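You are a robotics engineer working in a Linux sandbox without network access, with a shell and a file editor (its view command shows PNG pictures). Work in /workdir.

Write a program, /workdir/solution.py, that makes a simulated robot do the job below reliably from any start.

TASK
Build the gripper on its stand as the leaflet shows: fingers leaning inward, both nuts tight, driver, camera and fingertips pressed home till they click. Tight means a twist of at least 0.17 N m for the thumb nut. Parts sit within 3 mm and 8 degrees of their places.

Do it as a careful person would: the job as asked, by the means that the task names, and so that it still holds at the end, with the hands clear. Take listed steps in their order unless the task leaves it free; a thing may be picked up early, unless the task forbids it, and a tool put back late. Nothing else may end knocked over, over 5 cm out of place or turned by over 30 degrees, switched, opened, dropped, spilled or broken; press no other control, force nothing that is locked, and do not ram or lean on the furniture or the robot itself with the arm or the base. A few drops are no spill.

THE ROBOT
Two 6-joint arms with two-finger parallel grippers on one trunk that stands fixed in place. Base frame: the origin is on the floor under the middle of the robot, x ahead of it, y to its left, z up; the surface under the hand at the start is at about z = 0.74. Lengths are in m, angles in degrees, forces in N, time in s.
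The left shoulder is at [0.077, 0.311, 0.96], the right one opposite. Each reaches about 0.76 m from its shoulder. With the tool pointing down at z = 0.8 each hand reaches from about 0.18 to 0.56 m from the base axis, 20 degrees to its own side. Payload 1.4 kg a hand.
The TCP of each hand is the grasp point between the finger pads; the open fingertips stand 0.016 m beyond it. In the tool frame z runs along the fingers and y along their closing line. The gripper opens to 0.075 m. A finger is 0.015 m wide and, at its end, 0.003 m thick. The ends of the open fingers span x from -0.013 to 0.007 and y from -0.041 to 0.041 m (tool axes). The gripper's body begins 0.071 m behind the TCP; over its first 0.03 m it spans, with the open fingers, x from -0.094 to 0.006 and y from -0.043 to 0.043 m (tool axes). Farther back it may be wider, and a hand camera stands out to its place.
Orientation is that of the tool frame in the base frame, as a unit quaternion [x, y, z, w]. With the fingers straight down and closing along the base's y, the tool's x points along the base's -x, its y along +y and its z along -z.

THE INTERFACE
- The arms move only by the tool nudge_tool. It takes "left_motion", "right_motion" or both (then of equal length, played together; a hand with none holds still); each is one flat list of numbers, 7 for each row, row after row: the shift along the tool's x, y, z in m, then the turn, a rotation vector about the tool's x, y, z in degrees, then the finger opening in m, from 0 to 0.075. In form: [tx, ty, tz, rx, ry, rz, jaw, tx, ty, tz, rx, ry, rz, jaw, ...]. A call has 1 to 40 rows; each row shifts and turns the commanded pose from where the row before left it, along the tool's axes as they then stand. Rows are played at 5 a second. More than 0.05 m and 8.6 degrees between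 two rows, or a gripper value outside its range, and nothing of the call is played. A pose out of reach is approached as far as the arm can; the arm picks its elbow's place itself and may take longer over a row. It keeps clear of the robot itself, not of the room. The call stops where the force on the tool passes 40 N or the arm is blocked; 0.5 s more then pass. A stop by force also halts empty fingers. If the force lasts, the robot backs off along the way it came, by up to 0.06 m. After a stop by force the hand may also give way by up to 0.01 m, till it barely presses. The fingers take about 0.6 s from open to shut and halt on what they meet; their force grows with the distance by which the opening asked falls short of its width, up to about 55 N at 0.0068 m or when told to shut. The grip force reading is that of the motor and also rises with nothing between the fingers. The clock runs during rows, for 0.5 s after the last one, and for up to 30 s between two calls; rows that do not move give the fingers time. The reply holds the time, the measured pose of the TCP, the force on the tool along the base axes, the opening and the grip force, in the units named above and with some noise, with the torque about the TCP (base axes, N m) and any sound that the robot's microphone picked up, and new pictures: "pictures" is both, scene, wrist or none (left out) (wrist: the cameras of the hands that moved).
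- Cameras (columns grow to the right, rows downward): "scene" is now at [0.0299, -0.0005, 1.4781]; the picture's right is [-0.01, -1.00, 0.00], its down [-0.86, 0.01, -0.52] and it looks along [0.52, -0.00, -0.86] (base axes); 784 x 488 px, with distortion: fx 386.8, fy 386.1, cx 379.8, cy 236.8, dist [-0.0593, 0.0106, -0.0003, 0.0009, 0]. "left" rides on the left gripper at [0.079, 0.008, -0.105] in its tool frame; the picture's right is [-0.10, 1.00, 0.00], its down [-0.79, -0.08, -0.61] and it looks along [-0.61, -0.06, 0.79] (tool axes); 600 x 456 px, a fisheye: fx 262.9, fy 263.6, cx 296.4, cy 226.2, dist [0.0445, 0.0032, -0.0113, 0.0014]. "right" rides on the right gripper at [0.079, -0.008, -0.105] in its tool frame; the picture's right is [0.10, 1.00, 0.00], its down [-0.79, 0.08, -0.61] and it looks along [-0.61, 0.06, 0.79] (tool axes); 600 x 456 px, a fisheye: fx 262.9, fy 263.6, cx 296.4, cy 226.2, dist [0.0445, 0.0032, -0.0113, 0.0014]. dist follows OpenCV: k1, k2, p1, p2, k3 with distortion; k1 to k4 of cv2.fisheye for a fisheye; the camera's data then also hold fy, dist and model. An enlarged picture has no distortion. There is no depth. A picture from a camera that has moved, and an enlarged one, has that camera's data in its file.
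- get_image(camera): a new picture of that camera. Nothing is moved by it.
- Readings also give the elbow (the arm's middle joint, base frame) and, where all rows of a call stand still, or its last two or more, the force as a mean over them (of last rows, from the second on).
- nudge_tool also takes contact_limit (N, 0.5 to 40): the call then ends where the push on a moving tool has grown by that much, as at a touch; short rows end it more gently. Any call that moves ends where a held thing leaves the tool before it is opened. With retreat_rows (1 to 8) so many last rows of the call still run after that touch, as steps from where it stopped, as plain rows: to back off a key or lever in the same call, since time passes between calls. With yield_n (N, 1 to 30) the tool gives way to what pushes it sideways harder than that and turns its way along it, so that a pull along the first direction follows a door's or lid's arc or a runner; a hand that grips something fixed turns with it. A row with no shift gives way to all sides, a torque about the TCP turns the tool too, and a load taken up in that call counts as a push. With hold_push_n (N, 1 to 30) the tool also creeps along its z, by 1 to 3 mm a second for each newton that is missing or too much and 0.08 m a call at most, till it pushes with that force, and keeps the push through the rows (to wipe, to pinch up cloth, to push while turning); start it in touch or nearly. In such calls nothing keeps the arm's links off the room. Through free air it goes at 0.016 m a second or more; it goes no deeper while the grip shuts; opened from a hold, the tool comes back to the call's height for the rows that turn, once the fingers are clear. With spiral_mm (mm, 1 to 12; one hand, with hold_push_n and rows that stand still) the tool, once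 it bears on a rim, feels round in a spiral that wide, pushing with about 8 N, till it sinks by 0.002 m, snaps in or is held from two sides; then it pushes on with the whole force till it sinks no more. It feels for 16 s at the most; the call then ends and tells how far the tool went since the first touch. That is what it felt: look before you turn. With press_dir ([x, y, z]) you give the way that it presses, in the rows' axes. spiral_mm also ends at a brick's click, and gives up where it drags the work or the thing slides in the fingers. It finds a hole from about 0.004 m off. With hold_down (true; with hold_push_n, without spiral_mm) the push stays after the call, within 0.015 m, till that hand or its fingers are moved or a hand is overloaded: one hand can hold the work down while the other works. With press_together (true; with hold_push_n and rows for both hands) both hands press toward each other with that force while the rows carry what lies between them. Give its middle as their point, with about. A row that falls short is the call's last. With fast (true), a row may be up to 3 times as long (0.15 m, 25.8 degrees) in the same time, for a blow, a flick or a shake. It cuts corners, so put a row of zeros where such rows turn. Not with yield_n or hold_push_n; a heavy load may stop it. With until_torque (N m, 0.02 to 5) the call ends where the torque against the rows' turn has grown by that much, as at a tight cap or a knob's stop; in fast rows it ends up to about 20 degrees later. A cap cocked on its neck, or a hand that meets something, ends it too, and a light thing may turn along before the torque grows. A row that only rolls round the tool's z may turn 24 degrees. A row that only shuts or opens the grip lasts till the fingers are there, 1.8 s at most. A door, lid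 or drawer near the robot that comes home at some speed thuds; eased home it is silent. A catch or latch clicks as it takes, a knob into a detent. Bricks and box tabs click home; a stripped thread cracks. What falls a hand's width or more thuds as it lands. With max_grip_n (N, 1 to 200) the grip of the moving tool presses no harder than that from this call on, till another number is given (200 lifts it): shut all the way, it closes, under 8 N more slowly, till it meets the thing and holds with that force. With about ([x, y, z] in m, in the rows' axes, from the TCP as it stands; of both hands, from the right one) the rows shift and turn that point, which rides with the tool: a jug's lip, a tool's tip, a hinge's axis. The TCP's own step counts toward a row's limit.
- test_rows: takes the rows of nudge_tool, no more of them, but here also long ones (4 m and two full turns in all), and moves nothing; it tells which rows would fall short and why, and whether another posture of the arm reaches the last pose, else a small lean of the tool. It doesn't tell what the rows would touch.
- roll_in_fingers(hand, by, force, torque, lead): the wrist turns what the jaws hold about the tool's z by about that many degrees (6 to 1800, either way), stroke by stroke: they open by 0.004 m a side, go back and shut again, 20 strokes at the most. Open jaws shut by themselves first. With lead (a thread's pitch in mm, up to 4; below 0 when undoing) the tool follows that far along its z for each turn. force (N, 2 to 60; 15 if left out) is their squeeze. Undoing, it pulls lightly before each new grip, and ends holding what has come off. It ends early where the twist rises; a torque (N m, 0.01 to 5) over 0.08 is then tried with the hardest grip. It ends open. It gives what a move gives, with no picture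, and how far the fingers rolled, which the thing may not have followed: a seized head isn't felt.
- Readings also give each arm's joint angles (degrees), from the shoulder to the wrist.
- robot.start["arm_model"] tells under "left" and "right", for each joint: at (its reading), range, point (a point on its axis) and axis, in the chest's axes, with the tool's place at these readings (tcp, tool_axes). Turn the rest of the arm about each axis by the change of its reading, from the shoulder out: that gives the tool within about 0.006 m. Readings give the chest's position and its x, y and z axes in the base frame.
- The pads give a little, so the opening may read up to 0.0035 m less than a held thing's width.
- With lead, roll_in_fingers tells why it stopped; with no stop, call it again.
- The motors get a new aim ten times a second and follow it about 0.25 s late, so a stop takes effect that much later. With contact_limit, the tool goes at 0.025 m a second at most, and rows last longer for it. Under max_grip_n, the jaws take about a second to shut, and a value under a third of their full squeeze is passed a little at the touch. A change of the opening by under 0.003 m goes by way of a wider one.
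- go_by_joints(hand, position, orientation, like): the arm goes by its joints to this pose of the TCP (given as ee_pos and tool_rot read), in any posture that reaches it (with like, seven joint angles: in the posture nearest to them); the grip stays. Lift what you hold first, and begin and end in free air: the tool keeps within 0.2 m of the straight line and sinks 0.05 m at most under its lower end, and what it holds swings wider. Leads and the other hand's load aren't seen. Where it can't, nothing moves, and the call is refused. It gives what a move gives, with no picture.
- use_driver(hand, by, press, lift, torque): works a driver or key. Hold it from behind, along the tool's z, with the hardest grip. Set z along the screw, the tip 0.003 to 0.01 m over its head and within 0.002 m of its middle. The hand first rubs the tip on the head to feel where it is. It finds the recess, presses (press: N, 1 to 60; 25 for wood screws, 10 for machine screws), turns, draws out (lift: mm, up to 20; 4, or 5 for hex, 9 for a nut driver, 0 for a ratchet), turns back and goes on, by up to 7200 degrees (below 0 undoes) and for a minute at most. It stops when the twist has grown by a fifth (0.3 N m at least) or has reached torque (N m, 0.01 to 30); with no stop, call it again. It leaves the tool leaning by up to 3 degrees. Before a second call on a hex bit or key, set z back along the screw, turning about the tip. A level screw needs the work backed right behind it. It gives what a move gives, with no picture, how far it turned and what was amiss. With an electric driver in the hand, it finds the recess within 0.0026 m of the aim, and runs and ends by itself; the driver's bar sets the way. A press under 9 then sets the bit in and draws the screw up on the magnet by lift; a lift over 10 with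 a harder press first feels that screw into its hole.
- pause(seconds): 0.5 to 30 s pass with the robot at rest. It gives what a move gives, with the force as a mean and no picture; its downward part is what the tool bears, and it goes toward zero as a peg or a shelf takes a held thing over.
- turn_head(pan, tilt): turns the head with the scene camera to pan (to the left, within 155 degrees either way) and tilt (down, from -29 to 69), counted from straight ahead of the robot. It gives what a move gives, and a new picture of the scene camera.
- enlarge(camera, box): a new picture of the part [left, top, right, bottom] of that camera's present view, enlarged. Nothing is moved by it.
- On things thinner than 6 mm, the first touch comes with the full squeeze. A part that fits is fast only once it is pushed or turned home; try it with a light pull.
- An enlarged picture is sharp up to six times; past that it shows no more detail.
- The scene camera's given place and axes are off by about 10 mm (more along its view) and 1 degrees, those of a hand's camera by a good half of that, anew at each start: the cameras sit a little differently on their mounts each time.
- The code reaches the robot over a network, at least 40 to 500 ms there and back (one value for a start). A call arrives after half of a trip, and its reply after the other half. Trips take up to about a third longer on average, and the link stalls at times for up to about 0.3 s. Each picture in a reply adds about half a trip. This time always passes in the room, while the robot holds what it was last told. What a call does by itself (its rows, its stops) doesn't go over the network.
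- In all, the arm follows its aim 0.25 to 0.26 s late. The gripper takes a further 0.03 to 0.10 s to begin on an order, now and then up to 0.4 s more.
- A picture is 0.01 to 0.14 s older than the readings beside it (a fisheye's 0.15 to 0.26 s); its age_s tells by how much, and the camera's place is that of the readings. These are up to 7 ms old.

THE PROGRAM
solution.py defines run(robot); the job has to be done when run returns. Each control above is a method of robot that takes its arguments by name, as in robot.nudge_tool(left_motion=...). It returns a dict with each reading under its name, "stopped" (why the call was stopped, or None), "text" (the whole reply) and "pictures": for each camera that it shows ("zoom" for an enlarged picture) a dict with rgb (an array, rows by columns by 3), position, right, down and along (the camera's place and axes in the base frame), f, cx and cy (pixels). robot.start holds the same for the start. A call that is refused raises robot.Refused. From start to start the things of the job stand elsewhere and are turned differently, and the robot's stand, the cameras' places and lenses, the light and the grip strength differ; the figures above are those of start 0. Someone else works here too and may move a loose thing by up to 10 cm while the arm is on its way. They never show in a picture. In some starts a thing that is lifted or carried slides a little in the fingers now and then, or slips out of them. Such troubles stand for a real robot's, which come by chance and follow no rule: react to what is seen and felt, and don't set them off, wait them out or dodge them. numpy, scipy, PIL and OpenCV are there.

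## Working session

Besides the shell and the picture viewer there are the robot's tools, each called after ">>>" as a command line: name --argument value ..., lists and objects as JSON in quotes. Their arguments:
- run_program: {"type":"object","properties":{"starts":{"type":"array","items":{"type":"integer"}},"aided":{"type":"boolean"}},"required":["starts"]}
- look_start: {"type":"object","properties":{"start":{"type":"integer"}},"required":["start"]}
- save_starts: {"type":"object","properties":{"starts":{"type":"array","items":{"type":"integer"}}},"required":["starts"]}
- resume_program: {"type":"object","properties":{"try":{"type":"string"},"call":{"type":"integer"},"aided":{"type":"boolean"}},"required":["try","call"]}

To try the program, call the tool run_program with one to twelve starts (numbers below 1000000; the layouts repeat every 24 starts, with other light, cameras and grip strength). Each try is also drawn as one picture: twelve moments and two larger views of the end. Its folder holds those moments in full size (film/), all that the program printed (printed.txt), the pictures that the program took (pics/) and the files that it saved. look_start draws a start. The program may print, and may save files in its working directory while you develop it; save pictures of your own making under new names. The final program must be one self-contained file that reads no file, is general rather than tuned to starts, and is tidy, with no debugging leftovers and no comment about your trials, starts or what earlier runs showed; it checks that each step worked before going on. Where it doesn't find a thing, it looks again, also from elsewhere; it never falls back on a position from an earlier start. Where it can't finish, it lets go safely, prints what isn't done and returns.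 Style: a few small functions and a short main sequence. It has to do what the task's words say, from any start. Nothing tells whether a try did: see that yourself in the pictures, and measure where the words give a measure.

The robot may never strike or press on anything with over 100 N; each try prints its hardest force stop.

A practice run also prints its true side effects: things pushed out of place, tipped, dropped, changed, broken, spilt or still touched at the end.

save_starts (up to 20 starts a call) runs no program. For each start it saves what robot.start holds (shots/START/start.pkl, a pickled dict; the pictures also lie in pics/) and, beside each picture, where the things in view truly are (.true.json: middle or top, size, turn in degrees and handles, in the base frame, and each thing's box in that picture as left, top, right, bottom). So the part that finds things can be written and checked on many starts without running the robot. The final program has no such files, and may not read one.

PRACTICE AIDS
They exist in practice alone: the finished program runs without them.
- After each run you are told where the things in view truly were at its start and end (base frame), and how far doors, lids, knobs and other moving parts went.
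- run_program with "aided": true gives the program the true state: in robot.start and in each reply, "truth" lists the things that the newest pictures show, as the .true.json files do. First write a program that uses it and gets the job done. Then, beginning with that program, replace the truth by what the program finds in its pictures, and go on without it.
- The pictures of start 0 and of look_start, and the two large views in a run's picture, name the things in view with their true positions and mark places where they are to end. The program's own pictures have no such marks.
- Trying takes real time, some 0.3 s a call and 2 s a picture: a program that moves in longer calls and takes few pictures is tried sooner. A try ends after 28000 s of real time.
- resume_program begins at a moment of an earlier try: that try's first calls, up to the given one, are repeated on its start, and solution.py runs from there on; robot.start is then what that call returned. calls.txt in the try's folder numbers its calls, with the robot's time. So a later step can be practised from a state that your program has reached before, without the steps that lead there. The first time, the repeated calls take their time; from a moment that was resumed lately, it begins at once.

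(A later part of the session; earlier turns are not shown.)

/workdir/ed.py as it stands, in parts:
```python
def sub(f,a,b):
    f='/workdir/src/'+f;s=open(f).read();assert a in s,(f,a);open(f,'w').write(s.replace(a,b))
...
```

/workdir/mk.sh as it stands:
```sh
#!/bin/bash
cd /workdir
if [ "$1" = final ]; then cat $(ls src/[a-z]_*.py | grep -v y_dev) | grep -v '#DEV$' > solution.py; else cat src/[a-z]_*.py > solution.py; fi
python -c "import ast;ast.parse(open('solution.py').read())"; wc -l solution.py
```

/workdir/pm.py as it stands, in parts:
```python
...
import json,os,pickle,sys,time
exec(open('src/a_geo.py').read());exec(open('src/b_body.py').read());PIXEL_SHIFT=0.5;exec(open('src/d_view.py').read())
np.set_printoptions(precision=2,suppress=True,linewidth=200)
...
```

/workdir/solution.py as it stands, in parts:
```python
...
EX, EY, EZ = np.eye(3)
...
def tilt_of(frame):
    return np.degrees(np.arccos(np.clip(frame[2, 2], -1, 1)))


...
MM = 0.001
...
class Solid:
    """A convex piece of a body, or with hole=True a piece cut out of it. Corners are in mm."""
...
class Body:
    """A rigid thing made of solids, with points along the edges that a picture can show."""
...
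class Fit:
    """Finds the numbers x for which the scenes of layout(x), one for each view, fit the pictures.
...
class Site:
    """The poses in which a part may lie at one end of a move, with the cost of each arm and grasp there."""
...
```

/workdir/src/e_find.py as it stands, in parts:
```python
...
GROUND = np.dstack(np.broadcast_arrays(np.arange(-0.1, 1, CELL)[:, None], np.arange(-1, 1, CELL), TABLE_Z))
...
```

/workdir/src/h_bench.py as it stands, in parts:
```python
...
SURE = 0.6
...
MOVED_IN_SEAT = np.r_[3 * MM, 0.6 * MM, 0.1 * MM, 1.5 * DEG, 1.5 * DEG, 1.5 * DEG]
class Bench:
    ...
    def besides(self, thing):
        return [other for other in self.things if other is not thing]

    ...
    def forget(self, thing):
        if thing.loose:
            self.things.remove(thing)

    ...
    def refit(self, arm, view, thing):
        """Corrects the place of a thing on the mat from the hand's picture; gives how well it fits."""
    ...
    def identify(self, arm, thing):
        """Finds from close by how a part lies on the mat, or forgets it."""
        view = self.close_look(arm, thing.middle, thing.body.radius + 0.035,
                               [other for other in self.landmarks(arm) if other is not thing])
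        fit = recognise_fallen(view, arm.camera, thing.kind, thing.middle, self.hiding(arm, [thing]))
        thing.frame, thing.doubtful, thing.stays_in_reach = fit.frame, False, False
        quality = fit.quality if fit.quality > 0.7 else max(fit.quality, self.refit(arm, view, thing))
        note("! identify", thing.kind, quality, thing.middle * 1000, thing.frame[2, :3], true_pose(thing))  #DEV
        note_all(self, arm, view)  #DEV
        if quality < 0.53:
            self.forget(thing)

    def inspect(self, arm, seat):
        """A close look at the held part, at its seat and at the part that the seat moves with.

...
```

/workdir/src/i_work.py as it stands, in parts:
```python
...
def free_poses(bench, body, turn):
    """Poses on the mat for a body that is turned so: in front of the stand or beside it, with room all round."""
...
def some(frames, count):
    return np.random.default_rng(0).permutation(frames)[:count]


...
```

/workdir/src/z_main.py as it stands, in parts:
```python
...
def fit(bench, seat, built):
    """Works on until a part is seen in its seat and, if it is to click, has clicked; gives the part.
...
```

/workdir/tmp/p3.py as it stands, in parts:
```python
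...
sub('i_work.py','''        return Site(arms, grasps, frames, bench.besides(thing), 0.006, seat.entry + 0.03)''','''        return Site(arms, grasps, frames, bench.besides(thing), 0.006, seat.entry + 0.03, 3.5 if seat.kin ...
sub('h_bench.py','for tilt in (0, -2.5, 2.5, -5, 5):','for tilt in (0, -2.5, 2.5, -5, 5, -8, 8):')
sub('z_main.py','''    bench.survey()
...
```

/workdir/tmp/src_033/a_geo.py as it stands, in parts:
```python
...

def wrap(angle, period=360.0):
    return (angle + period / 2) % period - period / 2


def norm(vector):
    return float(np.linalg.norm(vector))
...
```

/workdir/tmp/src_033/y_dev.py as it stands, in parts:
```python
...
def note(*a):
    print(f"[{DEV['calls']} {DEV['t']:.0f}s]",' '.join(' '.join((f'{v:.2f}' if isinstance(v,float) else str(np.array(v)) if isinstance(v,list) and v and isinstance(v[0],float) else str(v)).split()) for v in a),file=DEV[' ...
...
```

```bash
cd /workdir && cat src/f_arm.py src/g_plan.py src/y_dev.py
```

```text
# ---------------------------------------------------------------- one arm, and how far its readings are off

OPEN = 0.075
RUN_IN = 0.015
MOUNT = {"left": pose((0.079, 0.008, -0.105), rot(np.radians((-28.43, -31.39, 91.75)))),
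         "right": pose((0.079, -0.008, -0.105), rot(np.radians((-30.58, -27.70, 81.06))))}

# How far off things may be: each joint, the bench's place and turn, and the tool's place and turn in one posture.
ARM_DOUBT = np.r_[[2.2 * DEG] * 6, 0.015, 0.015, 0.008, np.radians((0.4, 0.4, 0.8)), [1.3 * MM] * 3, [0.22 * DEG] * 3]
LOCAL = np.arange(18) >= 12
# Turns that take up the play of the joints that gravity leaves slack, and the joints' stiffness in N m per radian.
PLAY = np.radians((0.7, 0, 0, 0, -1.8, 1.6))
STIFFNESS = np.array([400, 400, 400, 26, 26, 26])
MOST_LAG = np.radians((2, 4, 8, 6, 4, 4))


class Trouble(Exception):
    """A step did not work."""


def twist(frame):
    return np.r_[frame[:3, 3], rotvec(frame)]


class Arm:
    """Moves one arm. Poses named reading or command are the motors'; all others are true ones."""

    def __init__(self, robot, hand, sounds):
        self.robot, self.hand, self.sounds = robot, hand, sounds
        self.error, self.doubt = np.zeros(len(ARM_DOUBT)), np.diag(ARM_DOUBT ** 2)
        self.mount, self.mount_quality = MOUNT[hand], 0.3
        self.held, self.hold, self.hold_quality = None, None, 1.0
        self.base, self.lag, self.target, self.mishaps = np.zeros(3), np.zeros(6), None, []
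        self.joints = joints_of(robot.start, hand)
        self.take(robot.start)
        self.command, self.jaw, self.anchored = self.reading, min(self.width, OPEN), False

    def take(self, reply):
        joints = joints_of(reply, self.hand)
        kept = np.exp(-norm(joints - self.joints) * LOCAL)
        self.error = self.error * kept
        self.doubt = self.doubt * np.outer(kept, kept) + np.diag((1 - kept ** 2) * ARM_DOUBT ** 2)
        self.sounds += re.findall(r"\b(snap|pop)\b", reply["text"])
        self.reply, self.joints = reply, joints
        self.width, self.force = reply[self.hand + "_width"], reply[self.hand + "_ft_force"]
        self.reading = pose(reply[self.hand + "_ee_pos"], Rotation.from_quat(reply[self.hand + "_tool_rot"]).as_matrix())
        return reply

    def truly(self, joints, error=None):
        """Where the tool is at these joint readings."""
        error = self.error if error is None else error
        tool = pose(error[6:9], rot(error[9:12])) @ links(self.hand, joints + error[:6])[-1]
        return pose(tool[:3, 3] + error[12:15], rot(error[15:]) @ tool[:3, :3])

    def solve(self, tools):
        """The joint readings that bring the tool to these poses, and the room that the joints have left."""
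        plain = pose(matrix=rot(-self.error[15:])) @ tools
        plain[..., :3, 3] = tools[..., :3, 3] - self.error[12:15]
        joints, room = solve_joints(self.hand, inv(pose(self.error[6:9], rot(self.error[9:12]))) @ plain, self.error[:6])
        return joints, np.minimum(room, solve_joints(self.hand, pose(-self.base) @ tools)[1])

    def bend(self, joints):
        """How far the elbow is from straight, as it is read or as it truly is."""
        true = solve_joints(self.hand, pose(-self.base) @ self.truly(joints))[0]
        return max(min(joints[2], true[2]) - JOINT_LOW[2], 10 * DEG)

    def blur(self, joints):
        """How far off the tool may be at these joint readings."""
        here = self.truly(joints)[:3, 3]
        slopes = np.array([self.truly(joints, self.error + step)[:3, 3] - here for step in np.eye(18) * 1e-5]) * 1e5
        return np.sqrt(np.trace(slopes.T @ self.doubt @ slopes))

    def tool_with(self, error):
        return self.truly(self.joints, error) @ inv(links(self.hand, self.joints)[-1]) @ self.reading

    @property
    def tool(self):
        return self.tool_with(self.error)

    @property
    def camera(self):
        return self.tool @ self.mount

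    @property
    def load(self):
        """The pose of the held part."""
        return self.tool @ self.hold

    @property
    def goal(self):
        """The true pose that the present command stands for."""
        return self.truly(solve_joints(self.hand, self.command)[0])

    def camera_slopes(self):
        back = inv(self.camera)
        return np.column_stack([twist(back @ self.tool_with(self.error + step) @ self.mount) * 1e5
                                for step in np.eye(len(self.error)) * 1e-5])

    def camera_doubt(self):
        """A root of the doubt in the camera's pose for a new picture."""
        self.doubt = self.doubt + np.diag(0.3 * LOCAL * ARM_DOUBT ** 2)
        slopes = self.camera_slopes()
        return np.linalg.cholesky(slopes @ self.doubt @ slopes.T)

    def learn(self, camera, spread):
        """Takes in where a picture showed the camera to be."""
        slopes = self.camera_slopes()
        before = slopes @ self.doubt @ slopes.T
        gain = self.doubt @ slopes.T @ np.linalg.inv(before)
        for _ in range(3):
            self.error = self.error + gain @ twist(inv(self.camera) @ camera)
        self.doubt = self.doubt - gain @ (before - spread) @ gain.T

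    def own_scene(self):
        """The hand and what it holds, as they stand in the way of its camera."""
        tool = inv(self.mount)
        return hand_scene(tool, self.width) + ([(self.held.body, tool @ self.hold, False)] if self.held else [])

    def rows(self, commands):
        """Rows to these commands, rounded as the robot rounds them."""
        rows = []
        for target in commands:
            start, (distance, angle) = self.command, apart(self.command, target)
            count = 1 + int(max(distance / 0.048, angle / 8.4))
            for share in np.arange(1, count + 1) / count:
                step = inv(self.command) @ between(start, target, share)
                shift, turn = step[:3, 3].round(4), np.degrees(rotvec(step)).round(2)
                self.command = self.command @ pose(shift, rot(np.radians(turn)))
                rows.append([*shift, *turn, self.jaw])
        return rows

    def through(self, way):
        return self.rows([links(self.hand, within_limits(joints))[-1] for joints in way])

    def shift(self, by, stride):
        """Rows that move the tool straight by a vector, none longer than stride."""
        start, count = self.goal, 1 + int(norm(by) / stride)
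        return self.through(self.solve(np.array([shifted(start, by * k / count) for k in range(1, count + 1)]))[0])

    def lower(self, tool, rise=RUN_IN):
        """Rows that rise and come down to a pose, always from one side, so that the joints trail alike each time."""
        heights = np.r_[rise, rise, np.linspace(rise, 0, 1 + round(rise / (3 * MM)))]
        aside = np.r_[0, np.minimum(heights[1:] / RUN_IN, 1)]
        joints = self.solve(np.array([shifted(tool, EZ * height) for height in heights]))[0]
        return self.through(joints + self.lag - np.outer(aside, PLAY))

    def glide(self, tool, force=0.0):
        """Rows that go slowly on to a pose and press down there with a force."""
        start, end = solve_joints(self.hand, self.command)[0], self.solve(tool)[0]
        levers = [apply(self.truly(end - step) - self.truly(end), PAD)[2] * 1e4 for step in np.eye(6) * 1e-4]
        end = end + self.lag + force * np.divide(levers, STIFFNESS)
        distance, angle = apart(self.truly(start), self.truly(end))
        return self.through(np.linspace(start, end, 2 + int(max(distance / (2.5 * MM), angle / 1.5)))[1:])

    def wiggle(self, size):
        """Rows that shake the tool to and fro in four directions, turning it a little."""
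        middle, bearing = self.command, self.joints[0]
        ends = [(side * rot(EZ * bearing) @ (x, 1.5 * y, 0), side * turn)
                for x, y, turn in ((0, 1, 0), (1, 0, 0), (0.7, 0.7, 1), (0.7, -0.7, 1)) for side in (1, 0, -1, 0)]
        return self.rows([slid(middle, (*(size * by), turn * DEG)) for by, turn in ends if size])

    def correct(self, tool, gain=1.0):
        """Takes in how far the joints stopped short of a pose."""
        self.lag = np.clip(self.lag + gain * (self.solve(tool)[0] - self.solve(self.tool)[0]), -MOST_LAG, MOST_LAG)

    def centre(self, tool, gain):
        """Takes in how far the hand stopped aside of a pose, with a gain for each of x, y and z."""
        self.correct(shifted(self.tool, np.multiply(gain, apply(tool, PAD) - apply(self.tool, PAD))))

    def wait(self, count, jaw=None):
        self.jaw = self.jaw if jaw is None else round(float(np.clip(jaw, 0, OPEN)), 4)
        return [[0, 0, 0, 0, 0, 0, self.jaw]] * count

    def play(self, rows, pictures=None, **options):
        """Plays the rows; true if the torque that was asked for ended them. Any other stop is a trouble."""
        for first in range(0, len(rows), 40):
            last = first + 40 >= len(rows)
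            if pictures and last:
                options["pictures"] = pictures
            motion = [float(value) for row in rows[first:first + 40] for value in row]
            reply = self.take(self.robot.nudge_tool(**{self.hand + "_motion": motion}, **options))
            strayed = "out of reach" in reply["text"] or last and apart(self.reading, self.command)[0] > 0.06
            stopped = reply["stopped"] or strayed and "the arm fell short of its way"
            if stopped:
                self.command, self.anchored, self.lag = self.reading, False, np.zeros(6)
            if self.held and self.width < 3 * MM:
                kind, self.held = self.held.kind, None
                raise Trouble(f"the {kind} slipped out of the fingers")
            if stopped and "torque grew" not in stopped:
                raise Trouble(stopped)
            if stopped:
                return True
        return False

    def anchor(self):
        """Makes the robot's command the same as ours again. The hand has to be in free air."""
        if not self.anchored:
            try:
                self.take(self.robot.go_by_joints(
                    hand=self.hand, position=self.command[:3, 3].tolist(),
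                    orientation=Rotation.from_matrix(self.command[:3, :3]).as_quat().tolist(),
                    like=list(self.reply[self.hand + "_joint angles"])))
                self.anchored = not self.reply["stopped"]
            except self.robot.Refused:
                self.anchored = False


# ---------------------------------------------------------------- choosing grasps and ways

PAD = np.array([0, 0, 8 * MM])
ROOMY = 0.03
ROUND = range(0, 360, 15)
ACROSS_X, ACROSS_Y = (90, 270), (0, 180)

# Where the pads may take each part: point (mm), ways to face, width (mm), and a cost for the poorer ones.
GRIPS = {
    "driver": [((0, y, z), ACROSS_X, 16, (y / 9) ** 2 + (z - 12) / 5) for y in (0, 10, -10, 17, -17) for z in (20, 26)]
              + [((x, 0, z), ACROSS_Y, 40, abs(x) + (z - 20) / 5) for x in (0, 5, -5) for z in (20, 26)],
    "motor": [((0, 0, z), ROUND, 32, (z - 28) / 8) for z in (28, 36)],
    "channel": [((x, 0, 11), ACROSS_Y, 55.7, (x / 20) ** 2) for x in (0, 18, -18, 36, -36, 60, -60)],
    "pinion": [((0, 0, 18.5), range(0, 360, 12), 13.1, 0), ((0, 0, 4.5), range(0, 360, 18), 23.2, 1.6)],
    "slider": [((0, 0, 23), ACROSS_X, 12, 0), ((0, 0, 23), ACROSS_Y, 16, 0.5)],
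    "cover": [((x, 0, 8), ACROSS_Y, 56, (x / 20) ** 2) for x in (0, 18, -18, 36, -36, 60, -60)],
    "nut": [((0, 0, 10.5), ROUND, 23.7, 0)],
    "finger": [((-2, 0, 32), ACROSS_Y, 21.2, 0), ((-6, 0, 42), ACROSS_Y, 20.6, 0.5), ((-12, 0, 63.5), ACROSS_X, 8, 1.5)],
    "fingertip": [((0, y, z), ACROSS_X, 15, (abs(y) + z - 14) / 2) for y in (0, 6, -6) for z in (14, 20)]
                 + [((0, 0, z), ACROSS_Y, 21, (z - 14) / 2) for z in (14, 20)],
    "camera": [((0, y, z), ACROSS_X, 44, abs(y) / 2 + (z - 20) / 2) for y in (0, 7, -7) for z in (20, 24)]
              + [((x, 0, z), ACROSS_Y, 22, (x / 9) ** 2 + (z - 20) / 2) for x in (0, 10, -10, 18, -18) for z in (20, 24)],
}


class Grasp:
    """A pose of the tool in a part's frame."""

    def __init__(self, tool, width, cost=0.0):
        self.tool, self.width, self.cost, self.point = tool, width, cost, apply(tool, PAD)


def grasp_at(point, yaw, pitch, width, cost):
    tool = flat(*np.multiply(point, MM), yaw) @ pose(matrix=rot(EY * (180 - pitch) * DEG)) @ pose(-PAD)
    return Grasp(tool, width * MM, cost)


def grasps_of(kind, pitches):
    return [grasp_at(point, yaw, pitch, width, cost)
            for point, yaws, width, cost in GRIPS[kind] for yaw in yaws for pitch in pitches]


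GRASPS = {kind: grasps_of(kind, (-20, -10, 0, 10, *range(18, 63, 4))) for kind in GRIPS}


def clearance(arm, tool, opening, things, joints=None, load=None):
    """The least gap between the arm and the things, the robot's own platform and, but for the fingers, the table.

    The platform counts both where it is and where the robot, going by its readings, takes it to be."""
    movers = [(body, frame, 0.0 if body in JAWS else 0.004) for body, frame, _ in hand_scene(tool, opening)]
    movers += [(LENS, tool, 0.002)] + ([(load[0], tool @ load[1], 0.0)] if load else [])
    frames = links(arm.hand, arm.solve(tool)[0] if joints is None else joints)
    bones = np.vstack([np.linspace(frames[2][:3, 3], frames[3][:3, 3], 7), frames[4][:3, 3]])
    platforms = [(PLATFORM, pose(arm.base), 0.012), (PLATFORM, tool @ inv(frames[-1]), 0.009)]
    gap = min([ROOMY] + [apply(frame, body.corners)[:, 2].min() - TABLE_Z for body, frame, spare in movers if spare])
    for other, there, shy in [(t.body, t.frame, 0.0) for t in things] + platforms:
        back, middle = inv(there), apply(there, other.middle)
        gap = other.gap(apply(back, bones), gap + 0.05) - 0.05
        for body, frame, spare in movers:
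            if norm(apply(frame, body.middle) - middle) < body.radius + other.radius + gap:
                gap = other.gap(apply(back @ frame, body.probes), gap + spare + shy)
                gap = body.gap(apply(inv(frame) @ there, other.probes), gap) - spare - shy
    return gap


def strain(arm, tools, rise):
    """A cost for working at these poses and that far above them: more near a mishap, infinite out of reach."""
    above = tools.copy()
    above[..., 2, 3] += rise
    room = np.minimum(arm.solve(tools)[1], arm.solve(above)[1] + 1)
    lean = np.degrees(np.arccos(np.clip(-0.985 * tools[..., 2, 2] - 0.174 * tools[..., 2, 0], -1, 1)))
    low = (tools[..., 2, :3] @ OUTERMOST.T).min(-1) + tools[..., 2, 3] - TABLE_Z
    cost = (lean / 25) ** 2 + (np.maximum(12 - room, 0) / 4) ** 2
    for mishap in arm.mishaps:
        cost = cost + 4 * np.exp(-(((tools - mishap) / (0.5, 0.5, 0.5, 0.1)) ** 2).sum((-1, -2)))
    return np.where((room > 3) & (low > 5 * MM), cost, np.inf)


class Site:
    """The poses in which a part may lie at one end of a move, with the cost of each arm and grasp there."""

    def __init__(self, arms, grasps, frames, things, spare, rise, weight=1.0):
        self.arms, self.grasps, self.frames, self.things = arms, grasps, np.array(frames), things
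        self.spare, self.rise, self.checked = np.broadcast_to(spare, len(frames)), rise, set()
        self.tools = self.frames[None] @ np.array([grasp.tool for grasp in grasps])[:, None]
        self.cost = weight * (np.array([strain(arm, self.tools, rise) for arm in arms])
                              + np.array([grasp.cost for grasp in grasps])[:, None] / 2)

    def check(self, arm, grasp, frame):
        """Adds the cost of a tight spot to one choice; false if that had not been done yet."""
        if (arm, grasp, frame) in self.checked:
            return True
        self.checked.add((arm, grasp, frame))
        gap, opening = ROOMY, min(self.grasps[grasp].width + self.spare[frame], OPEN)
        for rise in (0, self.rise / 2, self.rise):
            if gap > MM:
                tool = shifted(self.tools[grasp, frame], EZ * rise)
                gap = min(gap, clearance(self.arms[arm], tool, opening, self.things))
        self.cost[arm, grasp, frame] += (max(6 * MM - gap, 0) / (2.5 * MM)) ** 2 if gap > MM else np.inf
        return False


def cheapest(costs):
    return tuple(map(int, np.unravel_index(costs.argmin(), costs.shape)))


class Move:
    """The arm and grasp that best suit all the sites, and the pose at the first. With none, the cost is infinite."""

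    def __init__(self, *sites):
        while True:
            total = sum(site.cost.min(2) for site in sites)
            arm, grasp = cheapest(total)
            frames = [int(site.cost[arm, grasp].argmin()) for site in sites]
            if np.isinf(total.min()) or all(site.check(arm, grasp, frame) for site, frame in zip(sites, frames)):
                break
        first, self.cost = sites[0], total.min()
        self.arm, self.grasp, self.frame = first.arms[arm], first.grasps[grasp], first.frames[frames[0]]
        self.opening = min(self.grasp.width + first.spare[frames[0]], OPEN)


def best_stop(held, anew, target):
    """The pose on the mat in which to leave a held part so that a new grasp can bring it to the target."""
    far = np.linalg.norm(held.frames[:, :3, 3] - held.arms[0].tool[:3, 3], axis=1)
    while True:
        onward = anew.cost + target.cost.min(2, keepdims=True)
        total = held.cost[0, 0] + np.minimum(onward.min((0, 1)), 50) + 3 * far
        stop = int(total.argmin())
        choice = cheapest(onward[..., stop])
        if np.isinf(total[stop]):
            raise Trouble("there is no room on the mat")
        if all([held.check(0, 0, stop), anew.check(*choice, stop), target.check(*choice, *cheapest(target.cost[choice]))]):
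            return held.frames[stop]


def raised(arm, joints, height, outward=0.0):
    """Joint readings with the tool at least that high, drawn in as far as that takes."""
    tool = arm.truly(joints)
    away = unit((tool[:3, 3] - ARM_BASE[arm.hand]) * (1, 1, 0))
    tools = np.array([shifted(tool, EZ * max(height - tool[2, 3], 0) + away * (outward - back))
                      for back in np.arange(0, 0.25, 0.005)])
    found, room = arm.solve(tools)
    return within_limits(found[np.minimum(room, min(5, arm.solve(tool)[1] - 0.5)).argmax()])


def spaced(arm, corners):
    """Joint readings along straight legs between the corners, one row apart: slower at the corners and far out."""
    way, shares = [corners[0]], np.linspace(0, 1, 13)
    for a, b in zip(corners, corners[1:]):
        tools = [links(arm.hand, a + share * (b - a))[-1] for share in shares]
        stretch = np.diff([6 / np.sin(arm.bend(a + share * (b - a)) / 2) for share in shares])
        steps = np.maximum([max(d / 0.036, angle / 7) for d, angle in map(apart, tools, tools[1:])], abs(stretch))
        length = np.r_[0, np.cumsum(steps)]
        if length[-1] > 0.02:
            marks = np.cumsum([0.4] + [1] * int(length[-1] + 0.3) + [0.4])
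            way += [a + share * (b - a) for share in np.interp(marks * length[-1] / marks[-1], length, shares)]
    return way


def gap_at(arm, joints, things):
    """The least gap that the arm and its load leave at these joint readings."""
    tool, load = arm.truly(joints), arm.held and (arm.held.body, arm.hold)
    lowest = apply(tool @ load[1], load[0].corners)[:, 2].min() if load else apply(tool, 2 * PAD)[2]
    return min(clearance(arm, tool, max(arm.width, arm.jaw), things, joints, load), lowest - TABLE_Z)


def find_way(arm, end, things):
    """Joint readings that lead from the present command to those of end, clear of everything."""
    start = solve_joints(arm.hand, arm.command)[0]
    ends = [(arm.truly(joints), gap_at(arm, joints, things)) for joints in (start, end)]

    def spare(joints):
        """By how much the gap exceeds what is wanted; near the ends less is wanted."""
        tool = arm.truly(joints)
        wanted = [gap - 0.4 * abs(gap) - 2 * MM + 0.4 * norm((tool - there)[:2, 3]) + 0.7 * MM * apart(tool, there)[1]
                  for there, gap in ends]
        return gap_at(arm, joints, things) - min(ROOMY - MM, *wanted)

    best = (-np.inf, None)
    for outward in (0, 0.07, -0.08):
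        for height in TABLE_Z + np.array([0, 0.1, 0.13, 0.16, 0.19, 0.22, 0.26, 0.3]):
            way = spaced(arm, [start, raised(arm, start, height, outward), raised(arm, end, height, outward), end])
            least = 0.0
            for joints in way[1:]:
                if least > best[0]:
                    least = min(least, spare(joints))
            if least >= 0:
                return way
            best = max(best, (least, way), key=lambda item: item[0])
    note("tight way", best[0] * 1000)  #DEV
    if best[0] < -0.02:
        raise Trouble("there is no clear way for the arm")
    return best[1]
import pickle, time, sys, traceback
np.set_printoptions(precision=2,suppress=True,linewidth=250)
DEV={'out':None,'t':0,'fix':[],'n':0,'calls':0,'pics':0,'t0':time.time(),'truth':None}
def note(*a):
    print(f"[{DEV['calls']} {DEV['t']:.0f}s]",' '.join(' '.join((f'{v:.2f}' if isinstance(v,float) else str(np.array(v)) if isinstance(v,list) and v and isinstance(v[0],float) else str(v)).split()) for v in a),file=DEV['out'] or sys.stdout,flush=True)
def note_fix(arm,view,layout,fit,root,camera):
    x=root@fit.x[:6];DEV['n']+=1
    note('fix',DEV['n'],arm.hand,view.model or 'zoom',fit.quality,x[:3]*1000,x[3:]/DEG)
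    DEV['fix'].append(dict(hand=arm.hand,q=arm.joints,reading=arm.reading,cmd=arm.command,mount=arm.mount,cam=nudged(camera,x),quality=fit.quality,zoom=view.model!='fisheye',held=arm.held and arm.held.kind,F=arm.reply[arm.hand+'_ft_force'],spread=root@fit.spread[:6,:6]@root.T))
    note_fit(view,layout(fit.x)[0],DEV['n'])
def note_fit(view,scene,name):
    if DEV['out'] is None: return
    tr=Trace(view,scene);im=(255*(view.rgb/255.)**.75).astype(np.uint8)
    if len(tr.owner):
        tr.search(scene,2.5);off,_=tr.match(scene,.8)
        for p,e in zip(tr.origin,off): cv2.circle(im,(int(round(p[0])),int(round(p[1]))),0 if view.model else 1,(0,255,0) if abs(e)<.8 else (255,0,0),-1)
    cv2.imwrite(f'f{name}.jpg',im[::-1,::-1,::-1],[1,92])
class Spy:
    def __init__(s,robot):
        s.robot,s.start,s.Refused=robot,robot.start,robot.Refused;DEV['out']=open('out.txt','w');DEV['raw']=open('raw.txt','w')
    def __getattr__(s,name):
        def call(**kw):
            r=getattr(s.robot,name)(**kw);DEV['calls']+=1;DEV['t']=r.get('time',DEV['t']);DEV['pics']+=len(r.get('pictures') or ());DEV['truth']=r.get('truth') or DEV['truth'];watch(r)
            extra=[l for l in r['text'].split('\n') if l and not l.startswith(('left_','right_','chest','head','time','right joints','left joints','stops so far'))] if name not in('enlarge','get_image') else []
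            extra=[l for l in extra if 'picture' not in l and 'camera' not in l]
            if extra: note('   >>',name,[l[:150] for l in extra])
            print(DEV['calls'],name,{k:(v if 'motion' not in k else len(v)//7) for k,v in kw.items()},r['text'].replace('\n',' | '),file=DEV['raw'],flush=True)
            return r
        return call
def dev_end():
    pickle.dump(DEV['fix'],open('fix.pkl','wb'));note('END pics',DEV['pics'],'real',time.time()-DEV['t0'],'cpu',time.process_time())
def note_off(name,frame,goal,arm):
    a=arm.joints[0];R=rot(EZ*-a)
    note(name,R@(frame-goal)[:3,3]*1000,R@rotvec(frame@inv(goal))/DEG,'lag',((solve_joints(arm.hand,arm.command)[0]-solve_joints(arm.hand,arm.reading)[0])/DEG).round(1),'b',int(arm.bend(arm.joints)/DEG),'F',np.array(arm.reply[arm.hand+'_ft_force']),'q',DEV['fix'][-1]['quality'])
def note_all(bench,arm,view):
    own=arm.own_scene()
    if arm.held: own[-1]=own[-1][:2]+(True,)
    note_fit(view,scene_of(bench.landmarks(arm),arm.camera)+own,DEV['n'])
class _P(pickle.Pickler):
    def persistent_id(s,o):
        if isinstance(o,Spy): return 'robot'
        if isinstance(o,Body): return next((k for k in BODY if BODY[k] is o),None)
        if isinstance(o,type) and o.__name__ in globals() and globals()[o.__name__] is o and o.__module__==Spy.__module__: return '#'+o.__name__
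def dev_save(name,*state):
    _P(open(f'ck_{name}_{DEV["calls"]}.pkl','wb')).dump((DEV['calls'],DEV['n'],state))
def dev_load(f,robot):
    u=pickle.Unpickler(open(f,'rb'))
    class U(pickle.Unpickler):
        def persistent_load(s,k): return robot if k=='robot' else globals()[k[1:]] if k[0]=='#' else BODY[k]
    DEV['calls'],DEV['n'],state=U(open(f,'rb')).load();return state
def watch(r):
    seen=DEV.setdefault('seen',[]);tcps=[np.array(r[h+'_ee_pos']) for h in HANDS if h+'_ee_pos' in r] or DEV.get('tcps',[]);DEV['tcps']=tcps
    for t in r.get('truth') or []:
        n,c=t['name'].split()[-1],np.array(t['centre'])
        if n not in KIT or t['foot_top_z'][0]>.745 or any(norm(c-p)<.06 for p in tcps): continue
        old=[norm(c-p) for k,p in seen if k==n]
        if not old or min(old)>.004:
            if len(old)>=KIT[n] and (min(old)<.105 or t.get('tilt')): note('! moved',n,round(min(old)*1000),'to',(c[:2]*1000).round(),'tilt',t.get('tilt'))
            seen.append((n,c))
def true_yaw(th):
    T=[t for t in DEV['truth'] or [] if th.kind==t['name'].split()[-1] and norm(t['centre']-th.middle)<.02]
    return T and T[0]['yaw']
def true_pose(th):
    T=[t for t in DEV['truth'] or [] if th.kind==t['name'].split()[-1] and norm(t['centre']-th.middle)<.04]
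    return T and (T[0]['centre'],T[0]['tilt'])
def note_riders(bench,view,camera,q):
    DEV['n']+=1;note_fit(view,scene_of([t for t in bench.things if t.kind!='leaflet'],camera),DEV['n']);B=inv(bench.stand.frame)
    f=lambda L:' '.join(f'{k[0]}{k[-1]}{x:+.1f}' for k,x in sorted(L))
    T=[(t['name'].split()[-1],apply(B,t['centre'])*1000) for t in DEV['truth'] or [] if t['centre'][2]>.81];c=[p[0] for k,p in T if k in('channel','cover','pinion')]
    note('riders',DEV['n'],q,f([(t.kind,apply(B,t.middle)[0]*1000) for t in bench.things if t.kind in MOVABLE and not t.on_mat]),'true',f([(k,p[0]-np.mean(c)) for k,p in T if k in MOVABLE and c]))
def dev_upgrade(bench,built):
    for t in bench.things:
        for k,v in dict(seat=None,doubtful=False,stays_in_reach=True).items(): t.__dict__.setdefault(k,v)
    for i,t in enumerate(built): t.seat=seat_of(STEPS[i],bench.stand,built[:i])
    for a in bench.arms: a.target,a.mishaps=None,[]
    bench.__dict__.setdefault('untouched',False)
DROP=0
def dev_drop(arm):
    rng=DEV.setdefault('rng',np.random.default_rng(int(1e4*sum(arm.robot.start['left_ee_pos']+arm.robot.start['left_ft_force'])+1e6)))
    kinds=DEV.setdefault('drop',list(rng.choice(['driver','motor','pinion','slider','nut','finger','finger','fingertip','fingertip','camera'],2,replace=False)) if rng.random()<DROP else [])
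    if arm.held.kind in kinds:
        kinds.remove(arm.held.kind);note('! DROP',arm.held.kind)
        T=max((nudged(arm.goal,(0,0,0,0,a*DEG,0),PAD) for a in (-38,38)),key=lambda T:min(arm.solve(T)[1],8)+100*T[2,0]*(T[2,0]<-.7))
        arm.play(arm.through(np.linspace(arm.solve(arm.goal)[0],arm.solve(T)[0],7)[1:])+arm.wait(2)+arm.wait(3,OPEN)+arm.wait(3,0))
```

```bash
cd /workdir && ./mk.sh final && cat > tmp/lint.py <<'E'
import ast,collections,re,builtins
src=open('solution.py').read();t=ast.parse(src)
names=collections.Counter(n.id for n in ast.walk(t) if isinstance(n,ast.Name) and isinstance(n.ctx,ast.Load))
attrs=collections.Counter(n.attr for n in ast.walk(t) if isinstance(n,ast.Attribute) and isinstance(n.ctx,ast.Load))
top=set()
for n in t.body:
    if isinstance(n,(ast.FunctionDef,ast.ClassDef)): top.add(n.name)
    elif isinstance(n,ast.Assign):
        for x in ast.walk(n.targets[0]):
            if isinstance(x,ast.Name): top.add(x.id)
    elif isinstance(n,(ast.Import,ast.ImportFrom)):
        for a in n.names: top.add(a.asname or a.name)
print('unused top',[n for n in top if not names[n]])
for c in ast.walk(t):
    if isinstance(c,ast.ClassDef):
        for f in c.body:
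            if isinstance(f,ast.FunctionDef) and not attrs[f.name] and f.name!='__init__': print('unused method',c.name,f.name)
st={n.attr for n in ast.walk(t) if isinstance(n,ast.Attribute) and isinstance(n.ctx,ast.Store)}
print('unused attrs',[a for a in st if not attrs[a]])
for f in ast.walk(t):
    if isinstance(f,ast.FunctionDef):
        S={n.id for n in ast.walk(f) if isinstance(n,ast.Name) and isinstance(n.ctx,ast.Store)}|{a.arg for a in f.args.args}
        L={n.id for n in ast.walk(f) if isinstance(n,ast.Name) and isinstance(n.ctx,ast.Load)}
        if S-L-{'_','self'}: print('unused local',f.name,S-L-{'_','self'})
allS={n.id for n in ast.walk(t) if isinstance(n,ast.Name) and isinstance(n.ctx,ast.Store)}|{a.arg for a in ast.walk(t) if isinstance(a,ast.arg)}|{n.name for n in ast.walk(t) if isinstance(n,ast.FunctionDef)}
print('undefined',[n for n in names if n not in top|allS and not hasattr(builtins,n)])
print('long',[(i+1,len(l)) for i,l in enumerate(src.split('\n')) if len(l)>124])
print('comments',[l for l in src.split('\n') if '#' in l and '-----' not in l])
print(sorted([(f.end_lineno-f.lineno,f.name) for f in ast.walk(t) if isinstance(f,ast.FunctionDef)])[-8:])
E
python tmp/lint.py; grep -n "print(" solution.py; cat st.py | head -40
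```

```text
2137 solution.py
unused top ['run', 'wrap']
unused attrs []
undefined ['trouble']
long [(664, 126), (1307, 125), (1623, 129), (1627, 129)]
comments ["# The elbow's room counts for less: nearly straight it is unsteady, and folded up it makes friction read as a great force.", '# The turn in degrees after which a part looks the same; 0 for a round part.', "# Against the mat: lightness, red less green and blue less green (logarithms), and the patch's area in mm2.", '        height = BODY[kind].middle[2] * (1.25 if kind == "motor" else 0.7)  # The motor\'s sides mirror the mat.', "# How far off things may be: each joint, the bench's place and turn, and the tool's place and turn in one posture.", "# Turns that take up the play of the joints that gravity leaves slack, and the joints' stiffness in N m per radian.", '# Where the pads may take each part: point (mm), ways to face, width (mm), and a cost for the poorer ones.', '# Postures of the left arm from which its camera overlooks the mat; in the first it is out of the way.', '# How far off a part may be, usually and at worst: on the mat, in the grip, and in its seat.', '# How the jaws may meet a part on the mat: how far askew (degrees), how much wider than it (mm), and at what cost.', "# How far from the middle the sliders' posts go (mm).", '# Each part, the step whose part bears it (else the stand), its place on that (mm and degrees), and the heights (mm)', '# at which it meets the rim and at which it has to be pressed or turned to go on.']
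[(20, '__init__'), (20, 'fit_part'), (20, 'recognise'), (21, 'get_bearings'), (21, 'reach_for'), (21, 'stroke'), (25, 'find_way'), (25, 'fit')]
2021:            print("trouble:", reason)
2131:        print("The gripper is built.")
2133:        print(f"Given up, as {trouble}. Not done:", *(f"{step[0]}," for step in STEPS[len(built):]), "centring.")
2137:        print(f"The hands are not clear, as {trouble}.")
# compact per-step summary of runs
import sys,re,glob
for pat in sys.argv[1:]:
  for d in sorted(glob.glob(f'runs/{pat}*')):
    out=[];cur=None
    def flush():
        if cur: out.append(cur['n']+':'+''.join(f"{k}{cur[k]}" for k in 'khswp' if cur[k])+cur['x'])
    for l in open(d+'/out.txt'):
        m=re.match(r'\[(\d+) (\d+)s\] (.*)',l)
        if not m: continue
        b=m[3]
        if b.startswith('====='):
            flush();w=b.split();cur=dict(n=w[1][:3]+w[1][6:7]+('' if w[2]=='True' else '~')+w[3][0].upper()+w[4],k=0,h=0,s=0,w=0,p=0,x='')
        elif b.startswith('END'): flush();cur=None;out.append(f'END {m[2]}s real '+b.split()[4].split('.')[0])
        elif cur is None:
            if b.startswith(('TROU','Trace','missing [\'')): out.append(f'<{m[1]} {b[-110:]}>')
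        elif b.startswith('pick 1'): cur['k']+=1
        elif re.match('put [1-4]',b): cur['hswp'[int(b[4])-1]]+=1
        elif 'snap' in b: cur['x']+='*'
        elif b.startswith('TIGHT'): cur['x']+='T' if 'True' in b else 't'
        elif b.startswith('SEAT'):
            v=[float(x) for x in re.findall(r'-?\d+\.\d*',b)[:6]]
            if cur['n'][:3]!='nut' and (max(map(abs,v[:3]))>(4.5 if cur['n'][:4]=='fint' else 1.8) or max(map(abs,v[3:5]))>4): cur['x']+='(S '+' '.join(f'{x:.1f}' for x in v)+')'
        elif b.startswith('tight way'): cur['x']+='(tw'+b.split()[2].split('.')[0]+')'
        elif b.startswith(('TROU','Trace','>>','NOT','!')) and 'torque grew' not in b: cur['x']+=f'<{m[1]} {b[-130:] if b[0]=="T" else b[:130]}>'
    flush();print(d[5:],' '.join(out));print()
```

```bash
cd /workdir && cat > tmp/p1.py <<'E'
exec(open('ed.py').read())
sub('a_geo.py','''def wrap(angle, period=360.0):
    return (angle + period / 2) % period - period / 2


''','')
sub('y_dev.py','def note(*a):','def wrap(angle,period=360.0): return (angle+period/2)%period-period/2\ndef note(*a):')
sub('h_bench.py','''        thing.frame, thing.doubtful, thing.stays_in_reach = fit.frame, False, False
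        quality = fit.quality if fit.quality > 0.7 else max(fit.quality, self.refit(arm, view, thing))
''','''        believed, thing.frame, thing.doubtful, thing.stays_in_reach = thing.frame, fit.frame, False, False
        quality = fit.quality if fit.quality > 0.7 else max(fit.quality, self.refit(arm, view, thing))
''')
sub('h_bench.py','''        if quality < 0.53:
            self.forget(thing)
''','''        if quality < 0.53:
            thing.frame = believed
            if self.refit(arm, view, thing) < SURE:
                self.forget(thing)
''')
E
python tmp/p1.py; ./mk.sh final; awk 'length>124{print FILENAME":"FNR": "$0}' src/[a-i]_*.py src/z_main.py | grep -v '#DEV'
```

```text
2135 solution.py
src/e_find.py:77:         return [Body([Solid([GROUND[row, column] / MM + EZ * up for column, row in outline for up in (0, 130)], drawn=False)])
src/h_bench.py:142:             return max((Fit([view], layout, MOVED_IN_SEAT, 4, start=start) for start in starts), key=lambda fit: fit.support)
src/i_work.py:96:         return Site(arms, grasps, frames, bench.besides(thing), 0.006, seat.entry + 0.03, 3.5 if seat.kind == "fingertip" else 1)
src/i_work.py:100:     frames = some([frame for turn in turns if tilt_of(turn) < least + 31 for frame in free_poses(bench, thing.body, turn)], 1500)
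```

```bash
cd /workdir && cat > tmp/p2.py <<'E'
exec(open('ed.py').read())
sub('e_find.py','''        return [Body([Solid([GROUND[row, column] / MM + EZ * up for column, row in outline for up in (0, 130)], drawn=False)])
                for outline in outlines]
''','''        blocks = [[GROUND[row, column] / MM + EZ * up for column, row in outline for up in (0, 130)]
                  for outline in outlines]
        return [Body([Solid(block, drawn=False)]) for block in blocks]
''')
sub('h_bench.py','''            return max((Fit([view], layout, MOVED_IN_SEAT, 4, start=start) for start in starts), key=lambda fit: fit.support)
''','''            fits = [Fit([view], layout, MOVED_IN_SEAT, 4, start=start) for start in starts]
            return max(fits, key=lambda fit: fit.support)
''')
sub('i_work.py','''        return Site(arms, grasps, frames, bench.besides(thing), 0.006, seat.entry + 0.03, 3.5 if seat.kind == "fingertip" else 1)
''','''        weight = 3.5 if seat.kind == "fingertip" else 1
        return Site(arms, grasps, frames, bench.besides(thing), 0.006, seat.entry + 0.03, weight)
''')
sub('i_work.py','''    frames = some([frame for turn in turns if tilt_of(turn) < least + 31 for frame in free_poses(bench, thing.body, turn)], 1500)
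''','''    frames = some([frame for turn in turns if tilt_of(turn) < least + 31
                   for frame in free_poses(bench, thing.body, turn)], 1500)
''')
E
python tmp/p2.py; printf '\n\n' | cat - src/c_models.py > tmp/c.py && sed -e :a -e '/^\n*$/{$d;N;ba' -e '}' tmp/c.py > src/c_models.py; ./mk.sh final; python tmp/lint.py | head -4; grep -n -B3 -A2 '^# -----' solution.py | head -60; mkdir -p tmp/src_037 && cp src/*.py tmp/src_037/; cp solution.py tmp/final_037.py
```

```text
2139 solution.py
unused top ['run']
unused attrs []
undefined ['trouble']
long []
6-from scipy.spatial import ConvexHull
7-from scipy.spatial.transform import Rotation
8-
9:# ---------------------------------------------------------------- poses
10-
11-TABLE_Z = 0.74
--
70-    return pose(a[:3, 3] + share * (b[:3, 3] - a[:3, 3]), a[:3, :3] @ rot(share * rotvec(inv(a) @ b)))
71-
72-
73:# ---------------------------------------------------------------- arm kinematics
74-
75-ARM_BASE = {"left": np.array([0.06, 0.3, 0.96]), "right": np.array([0.06, -0.3, 0.96])}
--
124-    return q, np.where(cosine > 1, np.minimum(room, 100 * (1 - cosine)), room)
125-
126-
127:# ---------------------------------------------------------------- solid shapes
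128-
129-MM = 0.001
--
251-        return numbers, (self.points + self.bevel * (outward - inward))[numbers]
252-
253-
254:# ---------------------------------------------------------------- the kit (mm, from the middle of each underside)
255-
256-SIDES = (1, -1)
--
347-    return jaws + [(PALM, tool, False)]
348-
349-
350:# ---------------------------------------------------------------- pictures and fitting shapes to them
351-
352-class View:
--
583-    return max(fits, key=lambda fit: fit.quality)
584-
585-
586:# ---------------------------------------------------------------- finding things on the mat
587-
588-DEG = np.radians(1)
--
765-    return shifted(turned, EZ * (TABLE_Z - (turned @ inv(camera) @ frame)[2, 3]))
766-
767-
768:# ---------------------------------------------------------------- one arm, and how far its readings are off
769-
770-OPEN = 0.075
--
972-                self.anchored = False
973-
974-
975:# ---------------------------------------------------------------- choosing grasps and ways
976-
977-PAD = np.array([0, 0, 8 * MM])
--
1166-    return best[1]
1167-
1168-
1169:# ---------------------------------------------------------------- what the robot knows of the bench
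```

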